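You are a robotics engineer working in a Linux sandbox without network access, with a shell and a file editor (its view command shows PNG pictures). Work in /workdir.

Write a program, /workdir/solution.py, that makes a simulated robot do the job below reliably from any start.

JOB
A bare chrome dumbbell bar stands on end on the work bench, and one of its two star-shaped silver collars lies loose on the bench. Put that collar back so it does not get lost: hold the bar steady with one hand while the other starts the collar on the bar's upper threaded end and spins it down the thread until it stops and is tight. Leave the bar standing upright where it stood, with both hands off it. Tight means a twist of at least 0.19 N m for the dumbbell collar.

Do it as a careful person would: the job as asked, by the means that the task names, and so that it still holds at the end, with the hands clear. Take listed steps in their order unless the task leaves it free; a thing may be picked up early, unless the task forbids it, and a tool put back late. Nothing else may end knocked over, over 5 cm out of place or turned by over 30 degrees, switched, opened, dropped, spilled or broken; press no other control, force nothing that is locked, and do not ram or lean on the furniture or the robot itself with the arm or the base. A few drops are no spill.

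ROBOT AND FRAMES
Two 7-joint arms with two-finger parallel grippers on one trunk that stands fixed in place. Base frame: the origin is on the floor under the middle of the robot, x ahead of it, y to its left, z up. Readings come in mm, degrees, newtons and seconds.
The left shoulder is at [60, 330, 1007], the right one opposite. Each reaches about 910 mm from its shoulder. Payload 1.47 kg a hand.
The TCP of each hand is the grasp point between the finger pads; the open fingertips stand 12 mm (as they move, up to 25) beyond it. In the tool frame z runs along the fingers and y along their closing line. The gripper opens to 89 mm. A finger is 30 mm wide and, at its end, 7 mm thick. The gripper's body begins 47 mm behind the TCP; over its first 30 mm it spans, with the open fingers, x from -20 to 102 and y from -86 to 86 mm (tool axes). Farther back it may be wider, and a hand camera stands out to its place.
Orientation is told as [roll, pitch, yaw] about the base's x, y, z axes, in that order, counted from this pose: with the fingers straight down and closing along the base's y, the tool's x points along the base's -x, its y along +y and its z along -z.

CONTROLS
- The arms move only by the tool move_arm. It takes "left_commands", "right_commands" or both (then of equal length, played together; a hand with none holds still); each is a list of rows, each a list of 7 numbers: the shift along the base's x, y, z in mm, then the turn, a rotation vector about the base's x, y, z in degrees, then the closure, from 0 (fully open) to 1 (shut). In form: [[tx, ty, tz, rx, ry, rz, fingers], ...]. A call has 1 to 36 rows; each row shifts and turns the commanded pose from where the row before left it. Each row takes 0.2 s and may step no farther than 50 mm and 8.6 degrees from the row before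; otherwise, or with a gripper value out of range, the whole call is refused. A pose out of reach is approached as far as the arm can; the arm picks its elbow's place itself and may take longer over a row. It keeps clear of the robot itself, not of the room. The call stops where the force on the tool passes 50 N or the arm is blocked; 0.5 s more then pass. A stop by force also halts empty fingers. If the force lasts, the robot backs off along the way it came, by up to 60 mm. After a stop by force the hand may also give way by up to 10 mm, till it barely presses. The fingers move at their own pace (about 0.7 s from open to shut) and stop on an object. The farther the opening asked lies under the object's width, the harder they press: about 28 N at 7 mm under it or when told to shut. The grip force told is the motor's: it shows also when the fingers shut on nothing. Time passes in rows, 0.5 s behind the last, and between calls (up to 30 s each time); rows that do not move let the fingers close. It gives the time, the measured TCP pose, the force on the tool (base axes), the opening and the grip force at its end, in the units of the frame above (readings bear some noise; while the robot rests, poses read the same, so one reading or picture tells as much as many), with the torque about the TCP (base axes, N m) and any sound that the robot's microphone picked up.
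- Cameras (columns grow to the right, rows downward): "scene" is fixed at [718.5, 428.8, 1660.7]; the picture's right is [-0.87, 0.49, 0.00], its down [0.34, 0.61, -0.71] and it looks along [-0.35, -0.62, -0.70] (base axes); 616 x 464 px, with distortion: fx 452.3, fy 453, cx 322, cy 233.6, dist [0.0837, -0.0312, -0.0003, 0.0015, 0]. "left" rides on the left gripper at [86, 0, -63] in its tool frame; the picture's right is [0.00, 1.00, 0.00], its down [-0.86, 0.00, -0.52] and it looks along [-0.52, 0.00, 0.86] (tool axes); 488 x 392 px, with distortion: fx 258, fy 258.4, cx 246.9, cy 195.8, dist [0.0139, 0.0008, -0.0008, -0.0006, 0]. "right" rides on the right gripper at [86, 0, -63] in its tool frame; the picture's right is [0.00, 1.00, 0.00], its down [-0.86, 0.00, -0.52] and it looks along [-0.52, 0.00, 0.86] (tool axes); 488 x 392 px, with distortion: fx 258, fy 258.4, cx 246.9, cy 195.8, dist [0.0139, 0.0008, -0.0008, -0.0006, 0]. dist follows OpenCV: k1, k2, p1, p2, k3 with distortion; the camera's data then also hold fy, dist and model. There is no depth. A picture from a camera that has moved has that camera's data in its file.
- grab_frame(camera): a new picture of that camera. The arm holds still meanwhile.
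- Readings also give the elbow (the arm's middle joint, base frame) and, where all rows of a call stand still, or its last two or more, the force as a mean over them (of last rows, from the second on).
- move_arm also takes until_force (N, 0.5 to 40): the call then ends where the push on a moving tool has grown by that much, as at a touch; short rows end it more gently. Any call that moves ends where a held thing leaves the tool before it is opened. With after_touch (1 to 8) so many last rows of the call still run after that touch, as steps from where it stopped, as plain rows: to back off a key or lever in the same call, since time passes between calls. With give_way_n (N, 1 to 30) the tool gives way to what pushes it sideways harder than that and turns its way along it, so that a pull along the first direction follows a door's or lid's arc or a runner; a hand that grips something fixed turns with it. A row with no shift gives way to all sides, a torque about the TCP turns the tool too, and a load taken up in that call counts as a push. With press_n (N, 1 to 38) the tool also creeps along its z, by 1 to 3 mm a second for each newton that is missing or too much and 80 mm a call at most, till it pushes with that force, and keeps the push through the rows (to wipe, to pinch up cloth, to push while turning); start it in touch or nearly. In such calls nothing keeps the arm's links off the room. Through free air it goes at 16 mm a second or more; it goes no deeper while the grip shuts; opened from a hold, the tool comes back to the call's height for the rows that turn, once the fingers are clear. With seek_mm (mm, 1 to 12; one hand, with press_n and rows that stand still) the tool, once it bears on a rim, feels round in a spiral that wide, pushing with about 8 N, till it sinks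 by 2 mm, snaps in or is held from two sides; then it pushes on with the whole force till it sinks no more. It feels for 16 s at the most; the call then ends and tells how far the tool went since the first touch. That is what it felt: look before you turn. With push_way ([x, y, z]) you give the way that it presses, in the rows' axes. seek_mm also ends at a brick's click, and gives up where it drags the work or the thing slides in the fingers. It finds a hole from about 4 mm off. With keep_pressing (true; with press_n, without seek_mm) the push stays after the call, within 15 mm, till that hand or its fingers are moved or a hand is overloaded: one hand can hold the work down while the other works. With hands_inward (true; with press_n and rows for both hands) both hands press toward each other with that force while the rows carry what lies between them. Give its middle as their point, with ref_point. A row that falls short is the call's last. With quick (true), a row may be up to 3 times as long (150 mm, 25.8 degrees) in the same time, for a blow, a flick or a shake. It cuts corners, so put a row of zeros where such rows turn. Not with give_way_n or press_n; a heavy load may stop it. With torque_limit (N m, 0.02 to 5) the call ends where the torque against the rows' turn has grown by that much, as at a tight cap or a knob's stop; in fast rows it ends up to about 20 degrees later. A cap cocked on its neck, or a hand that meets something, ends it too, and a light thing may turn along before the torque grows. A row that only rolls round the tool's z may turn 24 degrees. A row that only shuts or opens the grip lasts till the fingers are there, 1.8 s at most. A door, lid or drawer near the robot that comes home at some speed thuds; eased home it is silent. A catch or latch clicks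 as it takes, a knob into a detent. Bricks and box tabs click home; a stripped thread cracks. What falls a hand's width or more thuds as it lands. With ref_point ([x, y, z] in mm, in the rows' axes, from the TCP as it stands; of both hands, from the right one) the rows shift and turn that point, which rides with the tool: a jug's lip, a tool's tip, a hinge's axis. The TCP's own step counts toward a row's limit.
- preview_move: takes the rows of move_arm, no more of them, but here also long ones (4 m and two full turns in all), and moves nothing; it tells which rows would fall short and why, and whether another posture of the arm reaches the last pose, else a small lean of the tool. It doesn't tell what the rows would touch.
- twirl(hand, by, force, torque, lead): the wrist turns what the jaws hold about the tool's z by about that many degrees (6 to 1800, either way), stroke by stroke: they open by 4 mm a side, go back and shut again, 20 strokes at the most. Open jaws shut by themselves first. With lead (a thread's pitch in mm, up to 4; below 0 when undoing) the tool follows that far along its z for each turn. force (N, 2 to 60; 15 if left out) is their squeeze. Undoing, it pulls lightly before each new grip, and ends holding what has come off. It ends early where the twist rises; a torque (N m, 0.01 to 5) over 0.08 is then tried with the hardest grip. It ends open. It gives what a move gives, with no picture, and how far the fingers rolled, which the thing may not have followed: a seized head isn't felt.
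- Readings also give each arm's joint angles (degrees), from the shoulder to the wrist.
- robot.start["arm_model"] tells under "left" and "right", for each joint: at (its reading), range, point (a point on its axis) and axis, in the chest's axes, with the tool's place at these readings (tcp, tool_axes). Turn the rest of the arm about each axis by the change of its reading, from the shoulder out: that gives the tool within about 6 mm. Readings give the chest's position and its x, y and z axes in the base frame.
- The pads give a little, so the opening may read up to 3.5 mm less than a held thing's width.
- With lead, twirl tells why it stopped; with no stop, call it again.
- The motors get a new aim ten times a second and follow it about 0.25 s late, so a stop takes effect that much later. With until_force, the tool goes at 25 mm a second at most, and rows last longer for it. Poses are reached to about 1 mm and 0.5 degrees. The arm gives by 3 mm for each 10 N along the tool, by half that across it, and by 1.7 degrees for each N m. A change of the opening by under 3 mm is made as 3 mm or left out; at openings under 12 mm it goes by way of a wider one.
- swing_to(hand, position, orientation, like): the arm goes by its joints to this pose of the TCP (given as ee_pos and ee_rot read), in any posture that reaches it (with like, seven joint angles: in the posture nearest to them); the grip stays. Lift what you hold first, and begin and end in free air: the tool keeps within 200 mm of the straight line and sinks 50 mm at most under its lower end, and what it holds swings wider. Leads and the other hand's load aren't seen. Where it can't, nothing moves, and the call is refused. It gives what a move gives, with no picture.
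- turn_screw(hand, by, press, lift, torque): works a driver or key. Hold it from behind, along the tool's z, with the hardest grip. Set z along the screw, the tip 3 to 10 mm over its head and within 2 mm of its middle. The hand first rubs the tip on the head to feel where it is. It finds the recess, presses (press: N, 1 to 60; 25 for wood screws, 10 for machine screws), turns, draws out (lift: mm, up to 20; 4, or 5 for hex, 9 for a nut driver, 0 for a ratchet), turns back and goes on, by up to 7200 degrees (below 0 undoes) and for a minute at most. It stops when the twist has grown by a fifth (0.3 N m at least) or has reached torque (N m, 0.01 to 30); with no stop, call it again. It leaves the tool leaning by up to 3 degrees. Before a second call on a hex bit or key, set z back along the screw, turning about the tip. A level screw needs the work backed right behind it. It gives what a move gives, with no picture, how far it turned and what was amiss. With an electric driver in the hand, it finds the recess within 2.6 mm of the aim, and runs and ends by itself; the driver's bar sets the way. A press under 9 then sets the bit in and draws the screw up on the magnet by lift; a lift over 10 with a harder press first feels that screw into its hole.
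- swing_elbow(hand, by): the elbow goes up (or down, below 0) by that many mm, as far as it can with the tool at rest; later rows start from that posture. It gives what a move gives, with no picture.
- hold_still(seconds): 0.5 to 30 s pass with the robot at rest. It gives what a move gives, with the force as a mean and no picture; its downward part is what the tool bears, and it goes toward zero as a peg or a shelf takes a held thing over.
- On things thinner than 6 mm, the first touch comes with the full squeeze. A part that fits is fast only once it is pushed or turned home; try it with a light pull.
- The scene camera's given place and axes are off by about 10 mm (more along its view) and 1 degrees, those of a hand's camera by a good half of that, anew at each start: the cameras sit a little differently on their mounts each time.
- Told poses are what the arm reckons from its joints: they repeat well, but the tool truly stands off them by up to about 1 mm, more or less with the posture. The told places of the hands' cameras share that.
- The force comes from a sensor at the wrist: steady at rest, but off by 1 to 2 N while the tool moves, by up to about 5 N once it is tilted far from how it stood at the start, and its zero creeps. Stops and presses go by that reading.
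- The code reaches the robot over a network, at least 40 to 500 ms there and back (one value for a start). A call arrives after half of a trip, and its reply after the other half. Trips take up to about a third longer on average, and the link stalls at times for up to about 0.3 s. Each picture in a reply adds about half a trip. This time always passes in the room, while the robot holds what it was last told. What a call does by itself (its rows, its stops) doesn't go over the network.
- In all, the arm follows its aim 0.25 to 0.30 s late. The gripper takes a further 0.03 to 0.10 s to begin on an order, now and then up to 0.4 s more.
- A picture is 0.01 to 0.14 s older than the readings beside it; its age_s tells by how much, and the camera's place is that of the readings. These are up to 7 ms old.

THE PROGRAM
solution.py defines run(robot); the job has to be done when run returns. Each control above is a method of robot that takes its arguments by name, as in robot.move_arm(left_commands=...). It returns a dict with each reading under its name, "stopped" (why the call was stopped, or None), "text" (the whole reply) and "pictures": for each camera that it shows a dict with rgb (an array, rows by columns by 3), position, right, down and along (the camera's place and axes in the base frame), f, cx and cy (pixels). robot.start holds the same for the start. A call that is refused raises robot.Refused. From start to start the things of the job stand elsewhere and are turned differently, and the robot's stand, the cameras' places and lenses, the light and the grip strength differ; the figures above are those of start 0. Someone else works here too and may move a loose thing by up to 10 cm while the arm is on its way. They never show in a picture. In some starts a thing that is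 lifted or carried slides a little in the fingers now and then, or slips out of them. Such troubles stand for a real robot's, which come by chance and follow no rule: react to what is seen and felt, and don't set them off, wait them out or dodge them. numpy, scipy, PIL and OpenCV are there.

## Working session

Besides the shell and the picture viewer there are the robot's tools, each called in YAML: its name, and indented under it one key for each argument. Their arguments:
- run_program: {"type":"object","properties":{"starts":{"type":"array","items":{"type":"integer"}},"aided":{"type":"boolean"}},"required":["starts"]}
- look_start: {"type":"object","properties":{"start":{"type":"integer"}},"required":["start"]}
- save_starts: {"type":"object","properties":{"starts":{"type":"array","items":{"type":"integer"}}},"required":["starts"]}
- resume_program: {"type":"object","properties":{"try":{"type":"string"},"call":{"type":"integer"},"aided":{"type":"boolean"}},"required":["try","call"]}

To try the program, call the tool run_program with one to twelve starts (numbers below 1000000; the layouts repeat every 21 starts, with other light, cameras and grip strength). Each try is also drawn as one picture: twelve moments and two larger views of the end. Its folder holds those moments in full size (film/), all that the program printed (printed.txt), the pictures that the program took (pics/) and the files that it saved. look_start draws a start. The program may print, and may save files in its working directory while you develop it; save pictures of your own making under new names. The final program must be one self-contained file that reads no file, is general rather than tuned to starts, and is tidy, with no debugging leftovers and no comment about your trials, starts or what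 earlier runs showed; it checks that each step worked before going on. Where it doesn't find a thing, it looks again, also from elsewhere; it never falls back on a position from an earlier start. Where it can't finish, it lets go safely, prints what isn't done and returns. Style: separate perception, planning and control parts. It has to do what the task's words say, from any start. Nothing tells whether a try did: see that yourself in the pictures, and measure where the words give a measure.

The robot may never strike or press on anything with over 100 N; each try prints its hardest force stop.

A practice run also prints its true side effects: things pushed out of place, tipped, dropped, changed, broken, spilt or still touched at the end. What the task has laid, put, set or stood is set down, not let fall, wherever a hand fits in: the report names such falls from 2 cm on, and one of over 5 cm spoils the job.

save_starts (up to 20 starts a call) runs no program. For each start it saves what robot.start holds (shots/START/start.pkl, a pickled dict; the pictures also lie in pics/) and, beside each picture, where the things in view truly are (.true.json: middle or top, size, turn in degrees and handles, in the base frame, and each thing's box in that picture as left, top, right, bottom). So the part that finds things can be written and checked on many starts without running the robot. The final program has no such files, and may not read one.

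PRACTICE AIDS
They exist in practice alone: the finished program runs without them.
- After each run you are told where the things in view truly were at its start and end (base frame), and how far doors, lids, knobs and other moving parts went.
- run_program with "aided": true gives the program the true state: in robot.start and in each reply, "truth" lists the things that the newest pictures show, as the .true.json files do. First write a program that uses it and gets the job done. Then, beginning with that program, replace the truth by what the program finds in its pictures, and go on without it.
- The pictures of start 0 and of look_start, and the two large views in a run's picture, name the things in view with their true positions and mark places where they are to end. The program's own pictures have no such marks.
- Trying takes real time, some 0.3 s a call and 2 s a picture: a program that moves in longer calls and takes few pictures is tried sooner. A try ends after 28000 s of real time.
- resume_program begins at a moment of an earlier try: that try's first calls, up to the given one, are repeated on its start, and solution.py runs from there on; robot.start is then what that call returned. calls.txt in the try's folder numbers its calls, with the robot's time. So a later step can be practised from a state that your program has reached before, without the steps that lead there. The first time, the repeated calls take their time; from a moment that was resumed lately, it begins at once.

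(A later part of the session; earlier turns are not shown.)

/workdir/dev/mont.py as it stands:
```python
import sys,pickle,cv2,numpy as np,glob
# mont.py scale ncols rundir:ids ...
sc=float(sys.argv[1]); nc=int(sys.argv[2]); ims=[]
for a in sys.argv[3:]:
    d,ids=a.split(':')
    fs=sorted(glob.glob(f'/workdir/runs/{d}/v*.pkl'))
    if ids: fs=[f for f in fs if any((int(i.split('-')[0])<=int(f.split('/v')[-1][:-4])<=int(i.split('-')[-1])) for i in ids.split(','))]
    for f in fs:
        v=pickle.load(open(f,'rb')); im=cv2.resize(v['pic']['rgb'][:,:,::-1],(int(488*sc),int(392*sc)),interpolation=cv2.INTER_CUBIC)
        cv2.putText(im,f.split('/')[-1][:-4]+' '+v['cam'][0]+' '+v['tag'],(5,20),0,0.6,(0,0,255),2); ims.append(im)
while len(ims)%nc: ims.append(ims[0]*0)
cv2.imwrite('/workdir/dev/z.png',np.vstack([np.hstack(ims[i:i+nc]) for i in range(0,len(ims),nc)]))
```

```bash
cd /workdir; ls runs; ls runs/017_start2; python dev/mont.py 0.8 4 017_start5:0-15; cat runs/016_start1/log.txt | cut -c1-220 | head -150
```

```text
003_start19
004_start19
005_start19
006_start19
007_start19
008_start19
009_start19
010_start19
011_start19
012_start9
013_start19
014_start0
014_start9
015_start0
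015_start9
016_start0
016_start1
017_start2
017_start3
017_start4
017_start5
017_start6
017_start7
calls.txt
film
film.png
log.txt
pics
printed.txt
solution.py
start.pkl
v00.pkl
v01.pkl
v02.pkl
v03.pkl
v04.pkl
v05.pkl
v06.pkl
v07.pkl
v08.pkl
v09.pkl
v10.pkl
v11.pkl
v12.pkl
v13.pkl
v14.pkl
v15.pkl
v16.pkl
v17.pkl
v18.pkl
v19.pkl
v20.pkl
v21.pkl
v22.pkl
v23.pkl
v24.pkl
v25.pkl
v26.pkl
v27.pkl
v28.pkl
v29.pkl
v30.pkl
v31.pkl
v32.pkl
v33.pkl
v34.pkl
v35.pkl
v36.pkl
v37.pkl
1 move_ 25  t=5.8 l p=[460.5, 357.8, 1324.2] F=[-0.1, -1.2, -0.1] T=[0.09, 0.01, 0.11] gap=88.8 g=0.1 q=[16, -37, -25, 110, 26, 65, -20]
     truth [('bar', [883.0, -73.0, 940.0], 0.0, 0)]
2 grab left v00 survey
3 move_ 7  t=8.3 l p=[440.2, 190.0, 1219.8] F=[0.5, -0.3, 0.0] T=[0.04, 0.06, 0.03] gap=88.8 g=0.1 q=[-11, -50, 22, 133, 22, 47, 46]
4 grab left v01 survey
5 move_ 14  t=12.3 l p=[515.2, 151.9, 1319.3] F=[-0.4, -0.5, 0.3] T=[0.08, -0.03, 0.06] gap=88.8 g=0.1 q=[29, -15, -15, 90, 23, 71, -63]
6 grab left v02 survey
7 move_ 9  t=15.2 l p=[461.0, 357.9, 1323.2] F=[0.4, -1.0, -0.1] T=[0.08, 0.01, 0.07] gap=88.8 g=0.1 q=[10, -35, -22, 110, 31, 67, -23]
8 move_ 27  t=21.4 r p=[445.9, -388.6, 1323.6] F=[0.1, -0.3, -0.7] T=[0.06, -0.07, 0.07] gap=88.8 g=0.0 q=[2, -37, -19, 112, 30, 67, -22]
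9 grab right v03 survey
10 move_ 8  t=24.2 r p=[449.7, -197.6, 1213.5] F=[-0.1, -0.5, -0.2] T=[0.03, -0.05, 0.06] gap=88.8 g=0.0 q=[-25, -54, 32, 134, 27, 46, 44]
11 grab right v04 survey
12 move_ 14  t=28.1 r p=[513.0, -165.5, 1324.4] F=[0.1, -0.1, -0.2] T=[0.02, -0.01, 0.04] gap=88.8 g=0.1 q=[10, -16, 2, 89, 18, 72, -58]
13 grab right v05 survey
14 move_ 6  t=30.7 r p=[459.8, -326.4, 1260.1] F=[0.1, -0.4, -0.1] T=[0.04, -0.02, 0.06] gap=88.8 g=0.0 q=[6, -30, -25, 116, 47, 77, -80]
15 grab right v06 ready
16 move_ 9  t=33.7 r p=[458.9, -326.7, 1019.7] F=[0.1, -0.3, -0.2] T=[0.05, -0.05, 0.08] gap=88.8 g=0.0 q=[13, -19, -45, 149, 74, 72, -132]
17 move_ 11  t=36.8 r p=[734.1, -174.6, 1019.8] F=[-0.2, -0.4, -0.4] T=[0.05, -0.08, 0.06] gap=88.8 g=0.1 q=[31, 20, -26, 110, 133, 42, -137]
     truth [('bar', [883.0, -73.0, 940.0], 0.0, 0), ('collar', [670.0, 150.0, 769.0], 0.0, 0)]
18 grab right v07 far
19 move_ 4  t=39.5 r p=[816.9, -118.3, 974.8] F=[-0.2, -0.3, -0.6] T=[0.05, -0.1, 0.05] gap=88.8 g=0.0 q=[30, 42, -24, 91, 151, 51, -144]
20 grab right v08 near
21 move_ 6  t=41.9 r p=[882.9, -72.6, 975.0] F=[0.3, -0.2, -0.3] T=[0.02, -0.07, 0.07] gap=88.8 g=0.0 q=[28, 58, -23, 62, 151, 39, -136]
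22 grab right v09 in
23 move_ 1  t=44.5 r p=[883.0, -73.5, 974.8] F=[-0.08, -0.23, -0.54] T=[0.05, -0.1, 0.06] gap=31.6 g=0.2 q=[27, 58, -23, 62, 151, 39, -136]
24 move_ 2  t=45.7 r p=[883.2, -73.5, 990.3] F=[0.0, -0.3, -0.6] T=[0.05, -0.1, 0.08] gap=31.6 g=0.0 q=[28, 57, -24, 62, 149, 38, -134]
25 hold_ 0 {'seconds': 0.5} t=47.0 l p=[461.3, 358.2, 1323.6] F=[0.32, -0.44, 0.01] T=[0.05, 0.02, 0.02] gap=88.8 g=0.0 q=[10, -35, -22, 110, 31, 67, -23]
25 hold_ 0 {'seconds': 0.5} t=47.0 r p=[883.2, -73.6, 989.8] F=[0.05, -0.33, -0.63] T=[0.06, -0.1, 0.07] gap=31.6 g=0.1 q=[28, 57, -24, 62, 149, 38, -134]
26 move_ 13 {'until_force': 2.5} t=49.9 r p=[883.1, -73.6, 994.0] F=[-0.1, -0.1, -2.3] T=[0.05, -0.04, 0.07] gap=31.6 g=0.0 q=[28, 57, -24, 62, 149, 38, -134]
    STOPPED stopped in row 11 (right hand): the force on the tool changed by as much as was asked; the
27 move_ 1  t=51.1 r p=[882.8, -73.3, 993.8] F=[-0.72, 0.06, -0.91] T=[0.09, -0.02, 0.07] gap=23.5 g=27.3 q=[28, 57, -24, 62, 149, 38, -134]
28 grab right v10 hooked
29 move_ 8  t=53.9 l p=[520.8, 194.1, 1161.0] F=[0.1, 0.2, -0.1] T=[-0.03, 0.0, -0.03] gap=88.8 g=0.1 q=[6, -18, 9, 112, 4, 61, -3]
30 grab left v11 collar0
31 move_ 9  t=57.0 l p=[621.2, 164.7, 918.4] F=[-0.1, 0.7, 0.3] T=[-0.09, -0.02, -0.02] gap=88.8 g=0.1 q=[5, 18, 13, 106, -5, 47, 64]
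32 grab left v12 collar1
33 move_ 8  t=59.7 l p=[670.6, 149.6, 831.8] F=[-0.1, 0.6, 0.3] T=[-0.09, -0.01, 0.0] gap=88.8 g=0.0 q=[3, 42, 19, 82, -15, 59, 8]
34 grab left v13 collar2
35 move_ 1  t=61.3 l p=[670.5, 150.1, 831.2] F=[-0.22, 0.74, -0.05] T=[-0.11, -0.03, 0.0] gap=75.9 g=0.1 q=[2, 42, 19, 82, -15, 59, 8]
36 move_ 1  t=62.2 l p=[669.7, 150.2, 815.4] F=[0.0, 0.6, 0.2] T=[-0.1, 0.01, -0.01] gap=75.9 g=0.1 q=[3, 43, 19, 83, -15, 57, 9]
37 move_ 4  t=63.9 l p=[670.1, 150.1, 784.6] F=[-0.2, 0.6, 0.1] T=[-0.09, -0.03, 0.0] gap=75.9 g=0.0 q=[3, 46, 18, 83, -16, 54, 9]
38 grab left v14 collar3
39 move_ 1  t=66.2 l p=[670.1, 150.0, 784.9] F=[-0.11, 0.56, 0.27] T=[-0.09, 0.0, 0.0] gap=59.9 g=27.7 q=[3, 46, 18, 83, -16, 54, 9]
40 grab left v15 held
41 move_ 3  t=67.9 l p=[669.3, 150.0, 815.2] F=[-0.2, 0.7, -1.3] T=[-0.09, -0.02, -0.01] gap=59.9 g=27.9 q=[3, 43, 18, 83, -15, 57, 8]
     truth [('bar', [883.0, -73.0, 940.0], 0.0, 0), ('collar', [669.0, 150.0, 799.0], 0.0, 0)]
42 move_ 14  t=71.5 l p=[521.4, 195.2, 1189.0] F=[0.3, 0.6, -1.6] T=[-0.09, 0.03, 0.0] gap=59.9 g=27.6 q=[-3, 7, 22, 72, -3, 102, 2]
     truth [('bar', [883.0, -73.0, 940.0], 0.0, 0), ('collar', [521.0, 195.0, 1173.0], 0.0, 0)]
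43 grab left v16 held
# picked [('bar', [883.0, -73.0, 940.0], 0), ('collar', [521.0, 195.0, 1173.0], 0)]
44 move_ 9  t=74.4 l p=[337.2, 174.3, 1255.4] F=[0.8, -0.3, -1.5] T=[0.02, 0.05, -0.02] gap=59.9 g=27.8 q=[7, -72, 11, 147, 32, 43, -24]
     truth [('bar', [883.0, -73.0, 940.0], 0.0, 0), ('collar', [350.0, 167.0, 1248.0], 3.0, 63)]
45 hold_ 0 {'seconds': 0.5} t=75.7 l p=[337.1, 174.2, 1255.5] F=[0.95, -0.36, -1.62] T=[0.01, 0.02, -0.02] gap=59.9 g=27.7 q=[7, -72, 11, 147, 31, 44, -24]
45 hold_ 0 {'seconds': 0.5} t=75.7 r p=[882.8, -73.3, 993.8] F=[-0.15, 0.26, -0.27] T=[0.09, -0.1, 0.08] gap=23.5 g=28.3 q=[28, 57, -24, 62, 149, 38, -134]
46 move_ 4  t=77.2 r p=[883.1, -73.3, 993.8] F=[0.4, 0.5, -7.7] T=[0.15, -0.2, 0.09] gap=23.5 g=28.2 q=[28, 57, -23, 62, 149, 38, -134]
47 hold_ 0 {'seconds': 0.5} t=78.5 l p=[337.4, 174.2, 1255.4] F=[0.94, -0.37, -1.61] T=[0.02, 0.04, -0.02] gap=59.9 g=27.9 q=[7, -72, 11, 147, 31, 44, -24]
47 hold_ 0 {'seconds': 0.5} t=78.5 r p=[883.2, -73.4, 993.9] F=[0.36, 0.52, -10.31] T=[0.15, -0.16, 0.08] gap=23.5 g=28.4 q=[28, 57, -24, 62, 149, 38, -134]
     truth [('bar', [884.0, -73.0, 940.0], 0.0, 0), ('collar', [350.0, 167.0, 1248.0], 3.0, 63)]
48 move_ 1  t=79.5 r p=[883.5, -73.7, 993.9] F=[0.3, 0.8, -11.4] T=[0.21, -0.14, 0.08] gap=23.5 g=27.4 q=[28, 57, -23, 62, 149, 38, -134]
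49 hold_ 0 {'seconds': 0.5} t=80.7 l p=[337.4, 174.2, 1255.4] F=[0.94, -0.37, -1.62] T=[0.01, 0.02, -0.03] gap=59.9 g=27.6 q=[7, -72, 11, 147, 31, 44, -24]
49 hold_ 0 {'seconds': 0.5} t=80.7 r p=[883.5, -73.7, 993.9] F=[0.37, 0.8, -11.56] T=[0.2, -0.15, 0.08] gap=23.5 g=28.0 q=[28, 57, -23, 62, 149, 38, -134]
     truth [('bar', [884.0, -74.0, 940.0], 0.0, 0), ('collar', [350.0, 167.0, 1248.0], 3.0, 63)]
50 move_ 1  t=81.8 r p=[883.5, -73.7, 993.9] F=[0.4, 0.8, -11.6] T=[0.21, -0.16, 0.07] gap=23.5 g=28.0 q=[28, 57, -23, 62, 149, 38, -134]
51 hold_ 0 {'seconds': 0.5} t=83.0 l p=[337.5, 174.2, 1255.4] F=[0.94, -0.35, -1.59] T=[0.02, 0.04, -0.02] gap=59.9 g=28.5 q=[7, -72, 11, 147, 31, 44, -24]
51 hold_ 0 {'seconds': 0.5} t=83.0 r p=[883.5, -73.7, 993.9] F=[0.37, 0.8, -11.59] T=[0.2, -0.16, 0.08] gap=23.5 g=28.3 q=[28, 57, -23, 62, 149, 38, -134]
52 move_ 1  t=84.0 r p=[883.5, -73.7, 993.9] F=[0.4, 0.8, -11.6] T=[0.2, -0.16, 0.08] gap=23.5 g=28.5 q=[28, 57, -23, 62, 149, 38, -134]
53 hold_ 0 {'seconds': 0.5} t=85.2 l p=[337.4, 174.2, 1255.4] F=[0.93, -0.37, -1.57] T=[0.01, 0.03, -0.02] gap=59.9 g=27.3 q=[7, -72, 11, 147, 31, 44, -24]
53 hold_ 0 {'seconds': 0.5} t=85.2 r p=[883.5, -73.8, 993.9] F=[0.38, 0.8, -11.55] T=[0.21, -0.16, 0.08] gap=23.5 g=27.5 q=[28, 57, -23, 62, 149, 38, -134]
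54 move_ 1  t=86.2 r p=[883.3, -73.4, 993.9] F=[0.7, 0.6, -12.4] T=[0.17, -0.21, 0.08] gap=23.5 g=27.5 q=[28, 57, -24, 62, 149, 38, -134]
     truth [('bar', [884.0, -73.0, 940.0], 0.0, 0), ('collar', [350.0, 167.0, 1248.0], 3.0, 63)]
55 hold_ 0 {'seconds': 0.5} t=87.4 l p=[337.5, 174.2, 1255.4] F=[0.95, -0.41, -1.56] T=[0.01, 0.05, -0.04] gap=59.9 g=27.9 q=[7, -72, 11, 147, 31, 44, -24]
55 hold_ 0 {'seconds': 0.5} t=87.4 r p=[883.3, -73.4, 993.9] F=[0.64, 0.61, -12.49] T=[0.16, -0.2, 0.06] gap=23.5 g=27.8 q=[28, 57, -24, 62, 149, 38, -134]
56 move_ 1  t=88.4 r p=[883.3, -73.4, 993.9] F=[0.6, 0.6, -12.4] T=[0.15, -0.2, 0.07] gap=23.5 g=27.9 q=[28, 57, -24, 62, 149, 38, -134]
57 move_ 11  t=91.4 r p=[827.9, -52.3, 994.0] F=[0.31, -0.26, -12.76] T=[0.06, -0.13, 0.06] gap=23.5 g=28.0 q=[30, 46, -22, 80, 144, 48, -137]
     truth [('bar', [829.0, -52.0, 940.0], 7.0, 0), ('collar', [350.0, 167.0, 1248.0], 3.0, 63)]
58 move_ 11  t=94.5 r p=[772.3, -29.5, 994.2] F=[0.0, -0.4, -13.96] T=[0.11, -0.14, 0.09] gap=23.5 g=28.3 q=[32, 39, -21, 92, 139, 55, -138]
     truth [('bar', [773.0, -29.0, 940.0], 14.0, 0), ('collar', [350.0, 167.0, 1248.0], 3.0, 63)]
59 move_ 11  t=97.4 r p=[717.2, -7.5, 994.1] F=[-0.04, -0.32, -13.86] T=[0.09, -0.07, 0.03] gap=23.5 g=27.6 q=[33, 32, -20, 102, 134, 61, -140]
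     truth [('bar', [717.0, -7.0, 940.0], 21.0, 0), ('collar', [350.0, 167.0, 1248.0], 3.0, 63)]
60 move_ 11  t=100.5 r p=[661.5, 14.6, 994.0] F=[0.12, -0.13, -14.86] T=[0.05, -0.06, 0.06] gap=23.5 g=27.8 q=[34, 27, -18, 110, 129, 66, -142]
     truth [('bar', [662.0, 15.0, 940.0], 28.0, 0), ('collar', [350.0, 167.0, 1248.0], 3.0, 63)]
61 move_ 11  t=103.5 r p=[606.3, 36.8, 994.0] F=[-0.1, -0.13, -15.11] T=[0.04, -0.06, 0.02] gap=23.5 g=27.8 q=[35, 23, -17, 116, 124, 69, -142]
     truth [('bar', [607.0, 37.0, 940.0], 35.0, 0), ('collar', [350.0, 167.0, 1248.0], 3.0, 63)]
62 move_ 11  t=106.5 r p=[551.4, 59.5, 994.8] F=[-0.07, 0.04, -15.51] T=[0.02, -0.04, 0.05] gap=23.5 g=28.0 q=[36, 19, -15, 121, 120, 72, -143]
     truth [('bar', [552.0, 60.0, 941.0], 42.0, 0), ('collar', [350.0, 167.0, 1248.0], 3.0, 63)]
63 hold_ 0 {'seconds': 0.5} t=107.7 l p=[337.4, 174.2, 1255.4] F=[0.74, -0.41, -1.62] T=[0.02, 0.02, -0.01] gap=59.9 g=28.1 q=[7, -72, 11, 147, 31, 44, -24]
63 hold_ 0 {'seconds': 0.5} t=107.7 r p=[551.4, 59.5, 994.8] F=[0.0, -0.02, -15.47] T=[0.02, -0.04, 0.05] gap=23.5 g=27.8 q=[36, 19, -15, 121, 120, 72, -143]
64 move_ 4  t=109.4 r p=[551.6, 59.4, 994.1] F=[-1.4, -0.6, -9.3] T=[-0.1, 0.19, 0.04] gap=23.5 g=28.4 q=[36, 19, -15, 121, 120, 72, -143]
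     truth [('bar', [552.0, 60.0, 940.0], 42.0, 0), ('collar', [350.0, 167.0, 1248.0], 3.0, 63)]
65 hold_ 0 {'seconds': 0.5} t=110.7 l p=[337.2, 174.2, 1255.5] F=[0.74, -0.4, -1.64] T=[0.02, 0.02, 0.0] gap=59.9 g=28.4 q=[7, -72, 11, 147, 31, 44, -24]
65 hold_ 0 {'seconds': 0.5} t=110.7 r p=[551.8, 59.4, 994.1] F=[-1.42, -0.6, -8.88] T=[-0.08, 0.2, 0.05] gap=23.5 g=27.4 q=[36, 19, -15, 121, 120, 72, -143]
66 move_ 3  t=112.0 r p=[551.5, 59.2, 994.1] F=[-1.7, -0.6, -0.1] T=[-0.1, 0.21, 0.05] gap=23.5 g=27.7 q=[36, 19, -15, 121, 120, 72, -143]
     truth [('bar', [552.0, 59.0, 940.0], 42.0, 0), ('collar', [350.0, 167.0, 1248.0], 3.0, 63)]
67 hold_ 0 {'seconds': 0.5} t=113.3 l p=[337.0, 174.2, 1255.5] F=[0.75, -0.38, -1.58] T=[0.02, 0.03, -0.01] gap=59.9 g=27.7 q=[7, -72, 11, 147, 31, 44, -24]
67 hold_ 0 {'seconds': 0.5} t=113.3 r p=[551.4, 59.2, 994.1] F=[-1.66, -0.56, -0.14] T=[-0.07, 0.18, 0.04] gap=23.5 g=28.0 q=[36, 19, -15, 121, 120, 72, -143]
68 grab left v17 slid
# loads [12.1 13.3 13.2 14.2 14.5 14.9] tilt 0 off [ 1. -1.]
69 move_ 1  t=114.8 r p=[552.4, 59.5, 994.0] F=[-0.66, -0.03, -0.9] T=[0.05, -0.05, 0.02] gap=29.2 g=0.0 q=[36, 19, -15, 121, 120, 72, -143]
     truth [('bar', [551.0, 59.0, 940.0], 42.0, 0), ('collar', [350.0, 167.0, 1248.0], 3.0, 63)]
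70 move_ 2  t=116.0 r p=[551.4, 59.0, 989.9] F=[0.1, -0.1, -0.1] T=[0.03, -0.05, 0.06] gap=29.2 g=0.1 q=[36, 20, -15, 121, 120, 72, -144]
     truth [('bar', [552.0, 59.0, 940.0], 42.0, 0), ('collar', [350.0, 167.0, 1248.0], 3.0, 63)]
71 hold_ 0 {'seconds': 0.5} t=117.3 l p=[337.1, 174.2, 1255.5] F=[0.8, -0.29, -1.57] T=[0.02, 0.02, -0.02] gap=59.9 g=28.6 q=[7, -72, 11, 147, 31, 44, -24]
71 hold_ 0 {'seconds': 0.5} t=117.3 r p=[551.5, 59.1, 990.1] F=[0.12, -0.08, -0.07] T=[0.03, -0.05, 0.07] gap=29.2 g=0.1 q=[36, 20, -15, 121, 120, 72, -144]
     truth [('bar', [551.0, 59.0, 940.0], 42.0, 0), ('collar', [350.0, 167.0, 1248.0], 3.0, 63)]
72 move_ 8  t=119.7 r p=[552.1, 59.4, 914.4] F=[-0.2, 0.1, -0.1] T=[0.03, -0.05, 0.02] gap=29.2 g=0.1 q=[36, 30, -16, 120, 124, 79, -150]
73 move_ 1  t=121.0 r p=[551.6, 59.2, 914.6] F=[-0.85, -0.09, -0.06] T=[0.06, -0.05, 0.04] gap=23.5 g=28.0 q=[36, 30, -16, 120, 124, 79, -150]
     truth [('bar', [552.0, 59.0, 940.0], 42.0, 0), ('collar', [350.0, 167.0, 1248.0], 3.0, 63)]
74 grab left v18 stood
# low [('bar', [552.0, 59.0, 940.0], 0), ('collar', [350.0, 167.0, 1248.0], 63)]
75 move_ 8  t=123.8 l p=[504.1, 85.4, 1190.4] F=[-0.2, 0.2, -0.6] T=[-0.06, -0.02, -0.02] gap=59.9 g=27.9 q=[1, 15, 37, 64, -9, 104, 6]
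     truth [('bar', [552.0, 59.0, 940.0], 42.0, 0), ('collar', [504.0, 85.0, 1174.0], -13.0, 0)]
76 move_ 12  t=127.0 l p=[578.8, 106.9, 1169.6] F=[0.5, 0.7, -1.3] T=[-0.1, 0.02, -0.02] gap=59.9 g=27.4 q=[2, 33, 44, 44, -24, 110, -85]
     truth [('bar', [552.0, 59.0, 940.0], 42.0, 0), ('collar', [579.0, 107.0, 1153.0], -102.0, 1)]
77 grab left v19 tiptop
78 move_ 12  t=130.6 l p=[504.1, 85.5, 1169.2] F=[0.0, 0.7, -1.0] T=[-0.09, 0.0, -0.02] gap=59.9 g=28.3 q=[-2, 12, 37, 70, -8, 99, 5]
     truth [('bar', [551.0, 59.0, 940.0], 42.0, 0), ('collar', [504.0, 86.0, 1153.0], -13.0, 0)]
79 grab left v20 tiptop
80 move_ 12  t=134.1 l p=[525.6, 10.4, 1170.6] F=[-0.1, 0.4, -1.0] T=[-0.05, -0.02, -0.02] gap=59.9 g=28.0 q=[22, 30, 25, 44, -13, 108, 101]
     truth [('bar', [552.0, 59.0, 940.0], 42.0, 0), ('collar', [525.0, 10.0, 1154.0], 77.0, 0)]
81 grab left v21 tiptop
82 move_ 6  t=136.5 l p=[552.4, 59.6, 1159.8] F=[0.0, 0.3, -1.2] T=[-0.04, 0.01, -0.02] gap=59.9 g=27.5 q=[18, 25, 17, 52, -8, 104, 134]
     truth [('bar', [552.0, 59.0, 940.0], 42.0, 0), ('collar', [552.0, 59.0, 1144.0], 118.0, 0)]
83 grab left v22 over
84 move_ 1  t=137.8 l p=[552.5, 59.6, 1155.4] F=[-0.1, 0.6, -0.9] T=[-0.07, -0.01, -0.01] gap=59.9 g=27.6 q=[18, 25, 17, 54, -7, 102, 134]
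     truth [('bar', [552.0, 59.0, 940.0], 42.0, 0), ('collar', [553.0, 59.0, 1139.0], 118.0, 0)]
85 hold_ 0 {'seconds': 0.5} t=139.1 l p=[552.4, 59.4, 1155.1] F=[0.02, 0.5, -0.74] T=[-0.06, 0.0, -0.02] gap=59.9 g=28.2 q=[18, 25, 17, 54, -7, 102, 134]
85 hold_ 0 {'seconds': 0.5} t=139.1 r p=[551.4, 59.5, 914.6] F=[-0.52, -0.62, -0.37] T=[0.08, -0.04, 0.07] gap=23.5 g=27.6 q=[36, 30, -16, 120, 124, 79, -150]
86 move_ 20 {'until_force': 4} t=143.0 l p=[551.4, 59.6, 1144.1] F=[0.4, 0.5, 0.2] T=[-0.15, 0.01, -0.05] gap=59.9 g=27.5 q=[15, 23, 22, 58, -8, 100, 134]
    STOPPED stopped in row 16 (left hand): the force on the tool changed by as much as was asked; the 
     truth [('bar', [551.0, 59.0, 940.0], 42.0, 0), ('collar', [551.0, 59.0, 1128.0], 118.0, 0)]
87 hold_ 0 {'seconds': 0.5} t=144.2 l p=[552.2, 59.4, 1144.1] F=[-0.43, 0.71, 0.63] T=[-0.19, 0.13, -0.06] gap=59.9 g=28.3 q=[15, 24, 22, 58, -9, 100, 134]
87 hold_ 0 {'seconds': 0.5} t=144.2 r p=[551.6, 59.4, 914.6] F=[-0.37, -0.57, -0.38] T=[0.14, -0.05, 0.07] gap=23.5 g=28.1 q=[36, 30, -16, 120, 124, 79, -150]
     truth [('bar', [552.0, 59.0, 940.0], 42.0, 0), ('collar', [552.0, 59.0, 1128.0], 118.0, 0)]
# touch [ 551.4   59.6 1144.1] [-0.5  0.2  1.4]
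88 move_ 12  t=147.4 l p=[552.5, 59.3, 1142.4] F=[-0.2, 0.4, -3.7] T=[-0.18, -0.06, 0.01] gap=59.9 g=27.8 q=[8, 25, 33, 58, -13, 101, 41]
     truth [('bar', [552.0, 59.0, 940.0], 42.0, 0), ('collar', [552.0, 59.0, 1126.0], 22.0, 0)]
89 hold_ 0 {'seconds': 0.5} t=148.6 l p=[552.5, 59.3, 1142.4] F=[-0.67, 0.81, -3.24] T=[0.05, 0.16, -0.01] gap=59.9 g=27.6 q=[8, 25, 33, 58, -13, 101, 41]
89 hold_ 0 {'seconds': 0.5} t=148.6 r p=[551.6, 59.5, 914.6] F=[0.26, -0.42, -0.16] T=[0.02, -0.09, 0.06] gap=23.5 g=28.3 q=[36, 30, -16, 120, 124, 79, -150]
# turned [ 552.5   59.3 1142.4] [-0.7  0.3 -2.5]
90 move_ 3  t=150.1 l p=[553.2, 59.3, 1142.4] F=[-0.7, 0.5, -9.9] T=[-0.1, 0.05, -0.01] gap=59.9 g=27.7 q=[8, 26, 33, 57, -14, 101, 41]
     truth [('bar', [552.0, 59.0, 940.0], 42.0, 0), ('collar', [553.0, 59.0, 1126.0], 22.0, 0)]
91 hold_ 0 {'seconds': 0.5} t=151.3 l p=[553.2, 59.3, 1142.5] F=[-0.97, 0.9, -11.43] T=[0.06, 0.13, -0.02] gap=59.9 g=27.7 q=[8, 26, 33, 57, -14, 101, 41]
91 hold_ 0 {'seconds': 0.5} t=151.3 r p=[551.9, 59.4, 914.6] F=[1.03, -0.66, 0.13] T=[-0.11, -0.03, 0.06] gap=23.5 g=27.7 q=[36, 30, -16, 120, 124, 79, -150]
# pull [ 553.2   59.3 1142.4] [ -1.    0.4 -10.7]
92 hold_ 0 {'seconds': 0.5} t=152.5 l p=[553.1, 59.3, 1142.5] F=[-0.99, 0.99, -11.85] T=[-0.31, -0.05, -0.05] gap=59.9 g=28.0 q=[8, 26, 33, 57, -14, 101, 41]
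92 hold_ 0 {'seconds': 0.5} t=152.5 r p=[551.9, 59.5, 914.6] F=[1.05, -0.69, 0.24] T=[0.45, 0.21, 0.07] gap=23.5 g=27.9 q=[36, 30, -16, 120, 124, 79, -150]
93 move_ 3  t=153.9 l p=[552.5, 59.3, 1142.4] F=[-0.6, 1.3, -5.0] T=[-0.1, 0.06, -0.04] gap=59.9 g=28.1 q=[8, 25, 33, 58, -13, 100, 41]
     truth [('bar', [552.0, 59.0, 940.0], 42.0, 0), ('collar', [552.0, 59.0, 1126.0], 22.0, 0)]
94 move_ 21  t=158.9 l p=[552.4, 59.7, 1139.5] F=[-0.7, 0.1, -5.2] T=[-0.09, 0.06, 0.01] gap=59.9 g=28.1 q=[-6, 32, 61, 58, -29, 103, -115]
     truth [('bar', [552.0, 60.0, 940.0], 42.0, 0), ('collar', [553.0, 60.0, 1123.0], -142.0, 0)]
```

View /workdir/dev/z.png

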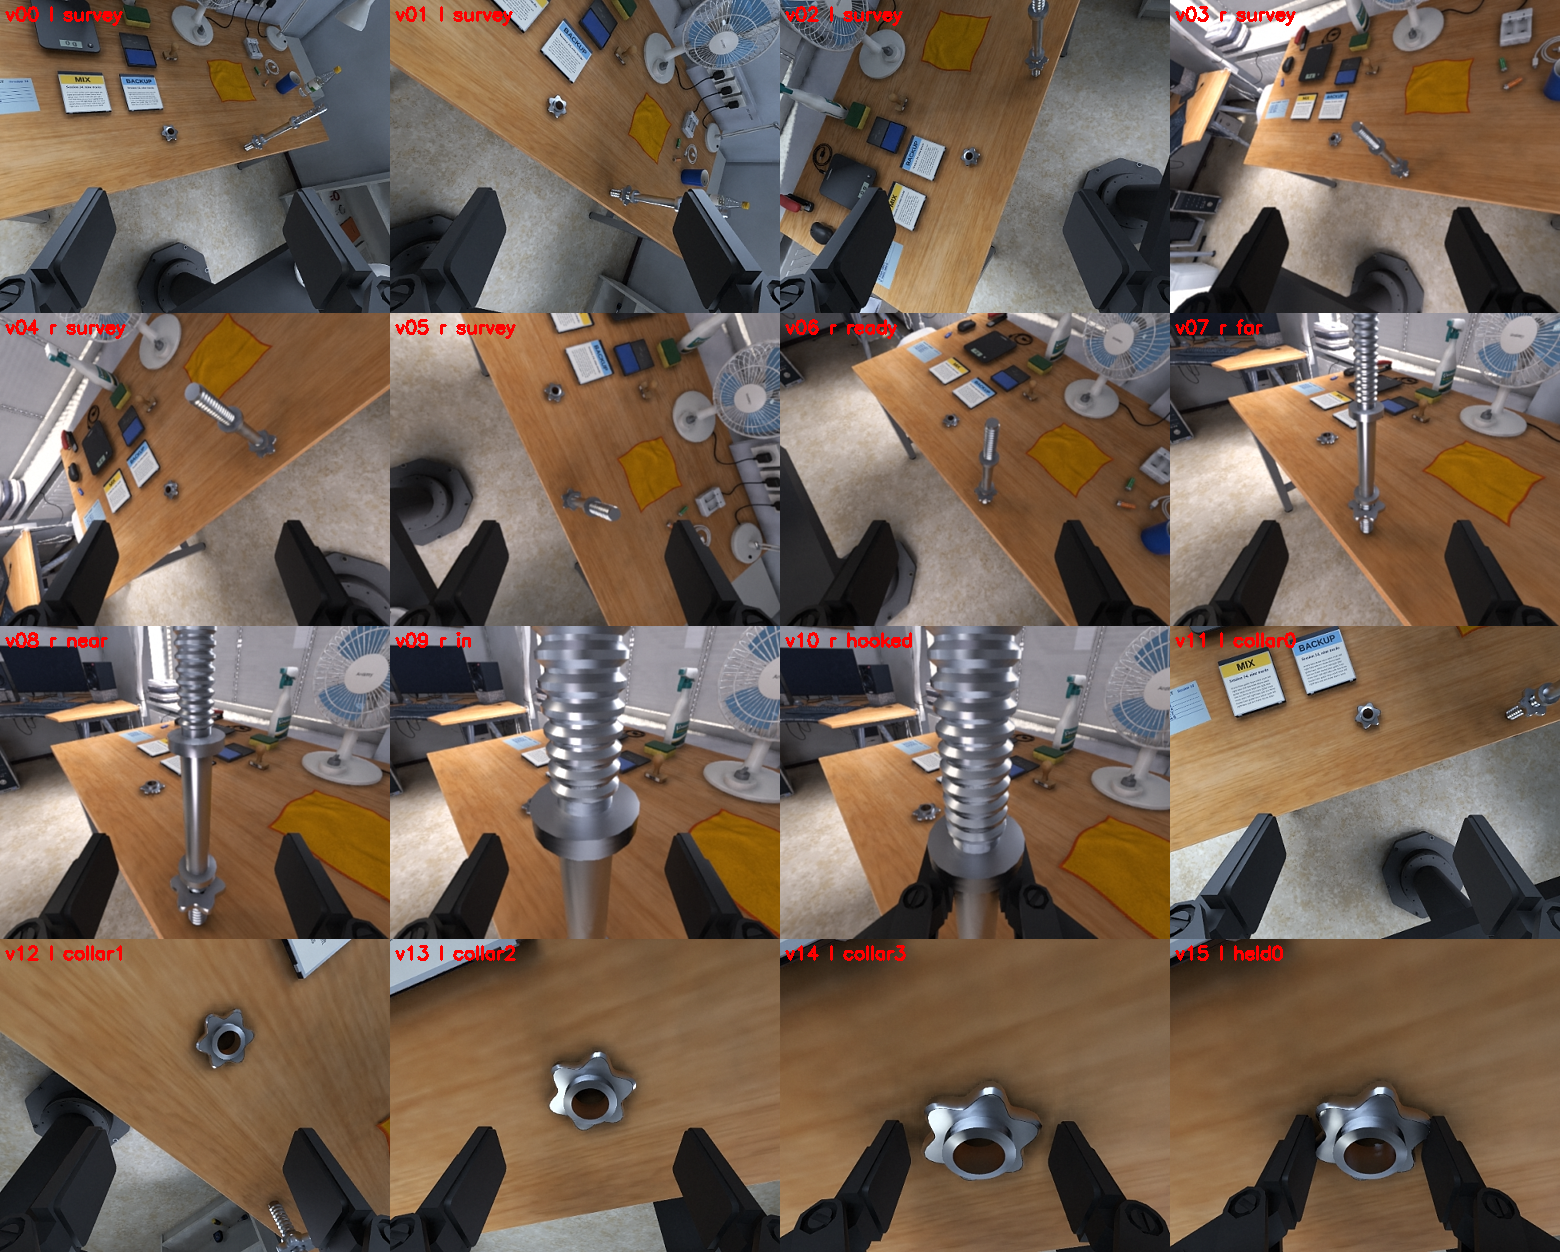

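View /workdir/start0/pics/000_scene.png

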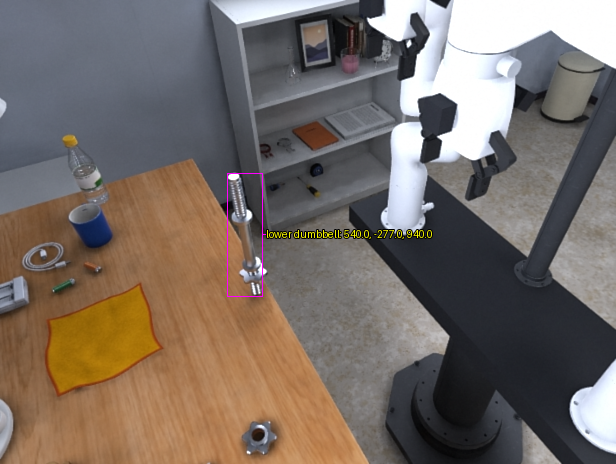

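```bash
cd /workdir; for r in 017_start2 017_start6; do echo == $r; grep -E "move_|grab|^#" runs/$r/log.txt | sed -E 's/F=\[[^]]*\] T=\[[^]]*\] //; s/g=[0-9.]+ //' | grep -v " r p=" | cut -c1-150; done | head -170
```

```text
== 017_start2
1 move_ 25  t=5.7 l p=[460.2, 358.3, 1323.8] gap=88.8 q=[2, -34, -18, 109, 36, 70, -26]
2 grab left v00 survey
3 move_ 7  t=8.3 l p=[439.7, 188.9, 1219.1] gap=88.8 q=[-21, -53, 27, 133, 32, 50, 39]
4 grab left v01 survey
5 move_ 14  t=12.2 l p=[514.8, 152.8, 1320.3] gap=88.8 q=[13, -14, -3, 90, 28, 73, -66]
6 grab left v02 survey
7 move_ 9  t=15.2 l p=[460.7, 358.0, 1323.6] gap=88.8 q=[-3, -33, -16, 109, 38, 71, -28]
9 grab right v03 survey
11 grab right v04 survey
13 grab right v05 survey
15 grab right v06 ready
18 grab right v07 far
20 grab right v08 near
22 grab right v09 in
28 grab right v10 hooked
29 move_ 1  t=49.5 l p=[460.8, 357.3, 1324.0] gap=88.8 q=[-3, -33, -16, 109, 38, 71, -28]
30 move_ 10  t=52.3 l p=[502.1, 142.5, 1159.8] gap=88.8 q=[-5, -27, 22, 123, 17, 48, -12]
31 grab left v11 collar0
32 move_ 10  t=56.2 l p=[649.0, 81.2, 920.5] gap=88.8 q=[-4, 32, 34, 90, -22, 54, 83]
33 grab left v12 collar1
34 move_ 9  t=59.3 l p=[705.0, 56.2, 829.4] gap=88.8 q=[7, 63, 37, 51, -33, 75, 12]
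35 grab left v13 collar2
36 move_ 1  t=61.6 l p=[704.8, 55.5, 828.6] gap=76.0 q=[7, 63, 37, 51, -33, 74, 12]
37 move_ 1  t=62.6 l p=[720.2, 50.8, 816.0] gap=76.0 q=[12, 70, 35, 38, -33, 78, 9]
38 move_ 4  t=64.1 l p=[719.6, 49.9, 783.5] gap=76.0 q=[11, 72, 34, 40, -34, 75, 10]
39 grab left v14 collar3
40 move_ 1  t=66.4 l p=[719.8, 49.8, 784.0] gap=59.5 q=[11, 72, 34, 40, -34, 75, 10]
41 grab left v15 held0
42 move_ 3  t=68.4 l p=[719.0, 49.6, 814.6] gap=33.2 q=[12, 69, 34, 39, -33, 78, 10]
43 move_ 15  t=72.3 l p=[501.5, 142.8, 1189.9] gap=0.0 q=[-19, 8, 48, 73, -6, 101, 4]
44 grab left v16 held
# picked [('bar', [716.0, -126.0, 940.0], 0), ('collar', [722.0, 53.0, 769.0], 0)]
45 move_ 1  t=74.3 l p=[501.6, 142.6, 1189.7] gap=88.8 q=[-19, 8, 48, 73, -6, 101, 4]
46 move_ 5  t=76.1 l p=[502.5, 144.8, 1159.9] gap=88.8 q=[-22, -31, 34, 122, 28, 51, -20]
47 grab left v17 collar0
48 move_ 10  t=80.1 l p=[650.6, 82.7, 920.8] gap=88.8 q=[-14, 37, 49, 88, -34, 58, 89]
49 grab left v18 collar1
50 move_ 9  t=83.0 l p=[706.4, 61.3, 830.7] gap=88.8 q=[2, 66, 48, 50, -44, 78, 15]
51 grab left v19 collar2
52 move_ 1  t=85.2 l p=[705.2, 60.1, 829.2] gap=76.0 q=[2, 66, 48, 50, -44, 78, 16]
53 move_ 1  t=86.3 l p=[721.6, 52.9, 814.8] gap=76.0 q=[10, 74, 46, 34, -44, 82, 11]
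54 move_ 4  t=87.9 l p=[722.5, 53.8, 785.5] gap=76.0 q=[9, 75, 45, 36, -44, 79, 12]
55 grab left v20 collar3
56 move_ 1  t=90.2 l p=[722.1, 53.3, 784.9] gap=59.5 q=[9, 75, 45, 36, -44, 79, 12]
57 grab left v21 held0
58 move_ 3  t=92.0 l p=[722.6, 53.2, 815.2] gap=59.5 q=[11, 74, 45, 33, -43, 82, 11]
59 move_ 15  t=93.7 l p=[666.9, 76.2, 910.9] gap=0.0 q=[-7, 53, 55, 65, -42, 80, 19]
60 grab left v22 held
# picked [('bar', [715.0, -126.0, 940.0], 0), ('collar', [697.0, 67.0, 769.0], 0)]
61 move_ 1  t=95.8 l p=[666.9, 76.4, 910.5] gap=88.8 q=[-7, 53, 55, 65, -42, 80, 19]
62 move_ 11  t=98.8 l p=[503.5, 146.5, 1160.1] gap=88.8 q=[-96, 39, 136, 121, -43, 58, 30]
63 grab left v23 collar0
64 move_ 10  t=102.7 l p=[651.6, 86.4, 921.9] gap=88.8 q=[-117, -41, 125, 88, 39, 61, 48]
65 grab left v24 collar1
66 move_ 9  t=105.8 l p=[695.5, 66.7, 828.8] gap=88.8 q=[-139, -59, 144, 59, 32, 71, -13]
67 grab left v25 collar2
68 move_ 1  t=108.2 l p=[695.4, 66.5, 829.2] gap=76.0 q=[-139, -58, 144, 59, 32, 71, -13]
69 move_ 1  t=109.2 l p=[698.5, 67.6, 815.2] gap=76.0 q=[-139, -60, 144, 58, 32, 70, -13]
70 move_ 4  t=110.8 l p=[695.9, 66.2, 783.8] gap=76.0 q=[-139, -62, 145, 60, 34, 67, -14]
71 grab left v26 collar3
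72 move_ 1  t=113.0 l p=[696.4, 66.7, 784.4] gap=59.5 q=[-139, -62, 145, 60, 34, 67, -14]
73 grab left v27 held0
74 move_ 3  t=114.7 l p=[696.1, 67.1, 814.1] gap=59.5 q=[-138, -60, 143, 59, 33, 70, -14]
75 move_ 15  t=118.5 l p=[503.8, 146.2, 1189.9] gap=59.5 q=[-114, -9, 130, 72, 7, 102, -5]
76 grab left v28 held
# picked [('bar', [716.0, -126.0, 940.0], 0), ('collar', [505.0, 146.0, 1176.0], 0)]
77 move_ 8  t=121.2 l p=[359.2, 296.4, 1254.6] gap=59.5 q=[-128, 70, 162, 133, -34, 70, 29]
94 grab left v29 slid
# loads [12.4 12.8 12.4 11.7 12.2 11.8] tilt 1 off [-1.  -2.1]
100 grab left v30 stood
# low [('bar', [602.0, 181.0, 940.0], 0), ('collar', [370.0, 293.0, 1246.0], 48)]
101 move_ 8  t=162.6 l p=[548.8, 196.0, 1190.1] gap=59.5 q=[-121, -20, 118, 64, 18, 105, -11]
102 move_ 12  t=165.8 l p=[616.1, 234.5, 1169.7] gap=59.5 q=[-150, -33, 137, 43, 23, 110, -105]
103 grab left v31 tiptop
104 move_ 12  t=169.4 l p=[549.5, 197.1, 1170.3] gap=59.5 q=[-118, -18, 118, 70, 16, 101, -11]
105 grab left v32 tiptop
106 move_ 12  t=173.0 l p=[587.7, 125.8, 1169.3] gap=59.5 q=[-133, -40, 113, 40, 41, 116, 80]
107 grab left v33 tiptop
108 move_ 5  t=175.2 l p=[549.1, 196.0, 1190.6] gap=59.5 q=[-119, -25, 110, 62, 24, 108, 36]
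109 move_ 11  t=178.2 l p=[535.5, 72.7, 1255.6] gap=59.5 q=[-81, 36, 127, 107, -36, 48, 21]
110 grab left v34 held
# gap 59.5 [ 535.5   72.7 1255.6] [ 55.5 -49.5 -66.9] [ 547.   64. 1242.]
130 grab left v35 slid
# loads [13.4 13.2 13.3 13.9 13.4 13. ] tilt 0 off [-2.6 -2.4]
136 grab left v36 end
137 grab right v37 end
# end [('bar', [713.0, -129.0, 940.0], 0), ('collar', [547.0, 64.0, 1243.0], 48)]
== 017_start6
1 move_ 25  t=5.7 l p=[460.5, 358.0, 1323.9] gap=88.8 q=[0, -33, -17, 109, 36, 70, -26]
2 grab left v00 survey
3 move_ 7  t=8.2 l p=[439.6, 190.2, 1219.4] gap=88.8 q=[-22, -53, 28, 133, 33, 50, 38]
4 grab left v01 survey
5 move_ 14  t=12.0 l p=[514.9, 152.1, 1321.1] gap=88.8 q=[12, -14, -2, 89, 28, 73, -65]
6 grab left v02 survey
7 move_ 9  t=15.1 l p=[461.2, 358.4, 1323.3] gap=88.8 q=[-5, -32, -14, 109, 39, 72, -28]
9 grab right v03 survey
11 grab right v04 survey
13 grab right v05 survey
15 grab right v06 ready
18 grab right v07 far
20 grab right v08 near
22 grab right v09 in
28 grab right v10 hooked
29 move_ 1  t=46.8 l p=[461.1, 358.0, 1323.5] gap=88.8 q=[-5, -32, -14, 109, 39, 72, -28]
30 move_ 9  t=49.3 l p=[508.7, 161.3, 1159.8] gap=88.8 q=[-8, -27, 23, 123, 18, 48, -13]
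31 grab left v11 collar0
32 move_ 10  t=52.3 l p=[623.9, 116.4, 919.3] gap=88.8 q=[-13, 26, 39, 100, -22, 51, 84]
33 grab left v12 collar1
34 move_ 9  t=55.0 l p=[669.6, 100.5, 830.4] gap=88.8 q=[-7, 53, 43, 74, -36, 67, 18]
35 grab left v13 collar2
36 move_ 1  t=56.4 l p=[669.3, 101.1, 830.0] gap=76.0 q=[-7, 53, 43, 74, -36, 67, 18]
37 move_ 1  t=57.4 l p=[670.5, 99.7, 815.1] gap=76.0 q=[-6, 54, 42, 74, -36, 66, 18]
38 move_ 4  t=58.9 l p=[669.8, 100.7, 785.0] gap=76.0 q=[-6, 56, 41, 75, -38, 63, 19]
39 grab left v14 collar3
40 move_ 1  t=60.8 l p=[669.8, 100.6, 785.5] gap=59.6 q=[-6, 56, 41, 75, -38, 63, 19]
41 grab left v15 held0
42 move_ 3  t=62.4 l p=[669.5, 100.2, 815.0] gap=59.6 q=[-6, 54, 42, 75, -36, 66, 18]
43 move_ 14  t=63.8 l p=[635.1, 113.4, 898.9] gap=0.0 q=[-14, 42, 48, 83, -32, 70, 18]
44 grab left v16 held
# picked [('bar', [551.0, -168.0, 940.0], 0), ('collar', [661.0, 104.0, 769.0], 0)]
45 move_ 1  t=65.6 l p=[635.5, 113.3, 898.5] gap=88.3 q=[-14, 42, 48, 83, -32, 70, 18]
46 move_ 10  t=68.3 l p=[508.6, 162.1, 1160.0] gap=88.3 q=[-32, -34, 39, 122, 35, 54, -25]
47 grab left v17 collar0
48 move_ 10  t=71.3 l p=[615.3, 120.1, 919.4] gap=88.3 q=[-106, -38, 113, 100, 42, 59, 44]
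49 grab left v18 collar1
50 move_ 9  t=74.1 l p=[661.3, 104.4, 830.9] gap=88.3 q=[-130, -51, 135, 78, 37, 66, -20]
51 grab left v19 collar2
52 move_ 1  t=75.5 l p=[661.0, 104.4, 831.1] gap=75.6 q=[-130, -51, 135, 78, 37, 66, -20]
53 move_ 1  t=76.4 l p=[661.0, 103.6, 814.7] gap=75.6 q=[-130, -52, 136, 79, 38, 64, -20]
54 move_ 4  t=77.9 l p=[660.9, 104.4, 784.9] gap=75.6 q=[-130, -55, 137, 80, 40, 61, -21]
55 grab left v20 collar3
56 move_ 1  t=79.9 l p=[660.9, 103.9, 784.8] gap=59.6 q=[-130, -55, 137, 80, 40, 61, -21]
57 grab left v21 held0
58 move_ 3  t=81.5 l p=[660.9, 104.4, 814.4] gap=59.6 q=[-130, -52, 136, 79, 37, 64, -20]
59 move_ 14  t=85.0 l p=[509.3, 160.3, 1190.3] gap=59.6 q=[-106, -12, 115, 72, 11, 103, -8]
60 grab left v22 held
# picked [('bar', [551.0, -168.0, 940.0], 0), ('collar', [510.0, 161.0, 1174.0], 0)]
61 move_ 7  t=87.3 l p=[315.5, 187.6, 1254.3] gap=59.6 q=[-108, 69, 168, 134, -38, 73, 32]
81 grab left v23 slid
# loads [ 9.1 14.1 13.5 11.9] tilt 1 off [-1.  -2.2]
87 grab left v24 stood
# low [('bar', [551.0, 56.0, 940.0], 0), ('collar', [327.0, 181.0, 1242.0], 49)]
88 move_ 8  t=125.9 l p=[502.7, 82.7, 1189.5] gap=59.6 q=[-108, -21, 118, 63, 19, 106, -12]
89 move_ 12  t=129.0 l p=[579.2, 104.2, 1170.7] gap=59.6 q=[-136, -35, 133, 40, 26, 112, -106]
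90 grab left v25 tiptop
91 move_ 12  t=132.4 l p=[501.8, 83.1, 1169.8] gap=59.6 q=[-103, -18, 117, 70, 16, 101, -11]
92 grab left v26 tiptop
93 move_ 12  t=136.0 l p=[524.5, 7.1, 1170.2] gap=59.6 q=[-119, -40, 112, 40, 42, 116, 80]
94 grab left v27 tiptop
95 move_ 5  t=137.8 l p=[508.5, 63.5, 1184.6] gap=0.0 q=[-107, -28, 110, 59, 28, 109, 46]
96 move_ 12  t=140.9 l p=[365.5, 28.1, 1254.1] gap=0.0 q=[-1, -46, 26, 124, 41, 55, -30]
97 grab left v28 held
# gap 0.0 [ 365.5   28.1 1254.1] [ 52.1 -53.5 -66.5] [ 525.    6. 1146.]
115 grab left v29 slid
# loads [13.4 13.9 14.4 14.2] tilt 0 off [-3.2 -3.5]
121 grab left v30 end
122 grab right v31 end
# end [('bar', [548.0, -170.0, 940.0], 0), ('collar', [525.0, 6.0, 1146.0], 0)]
```

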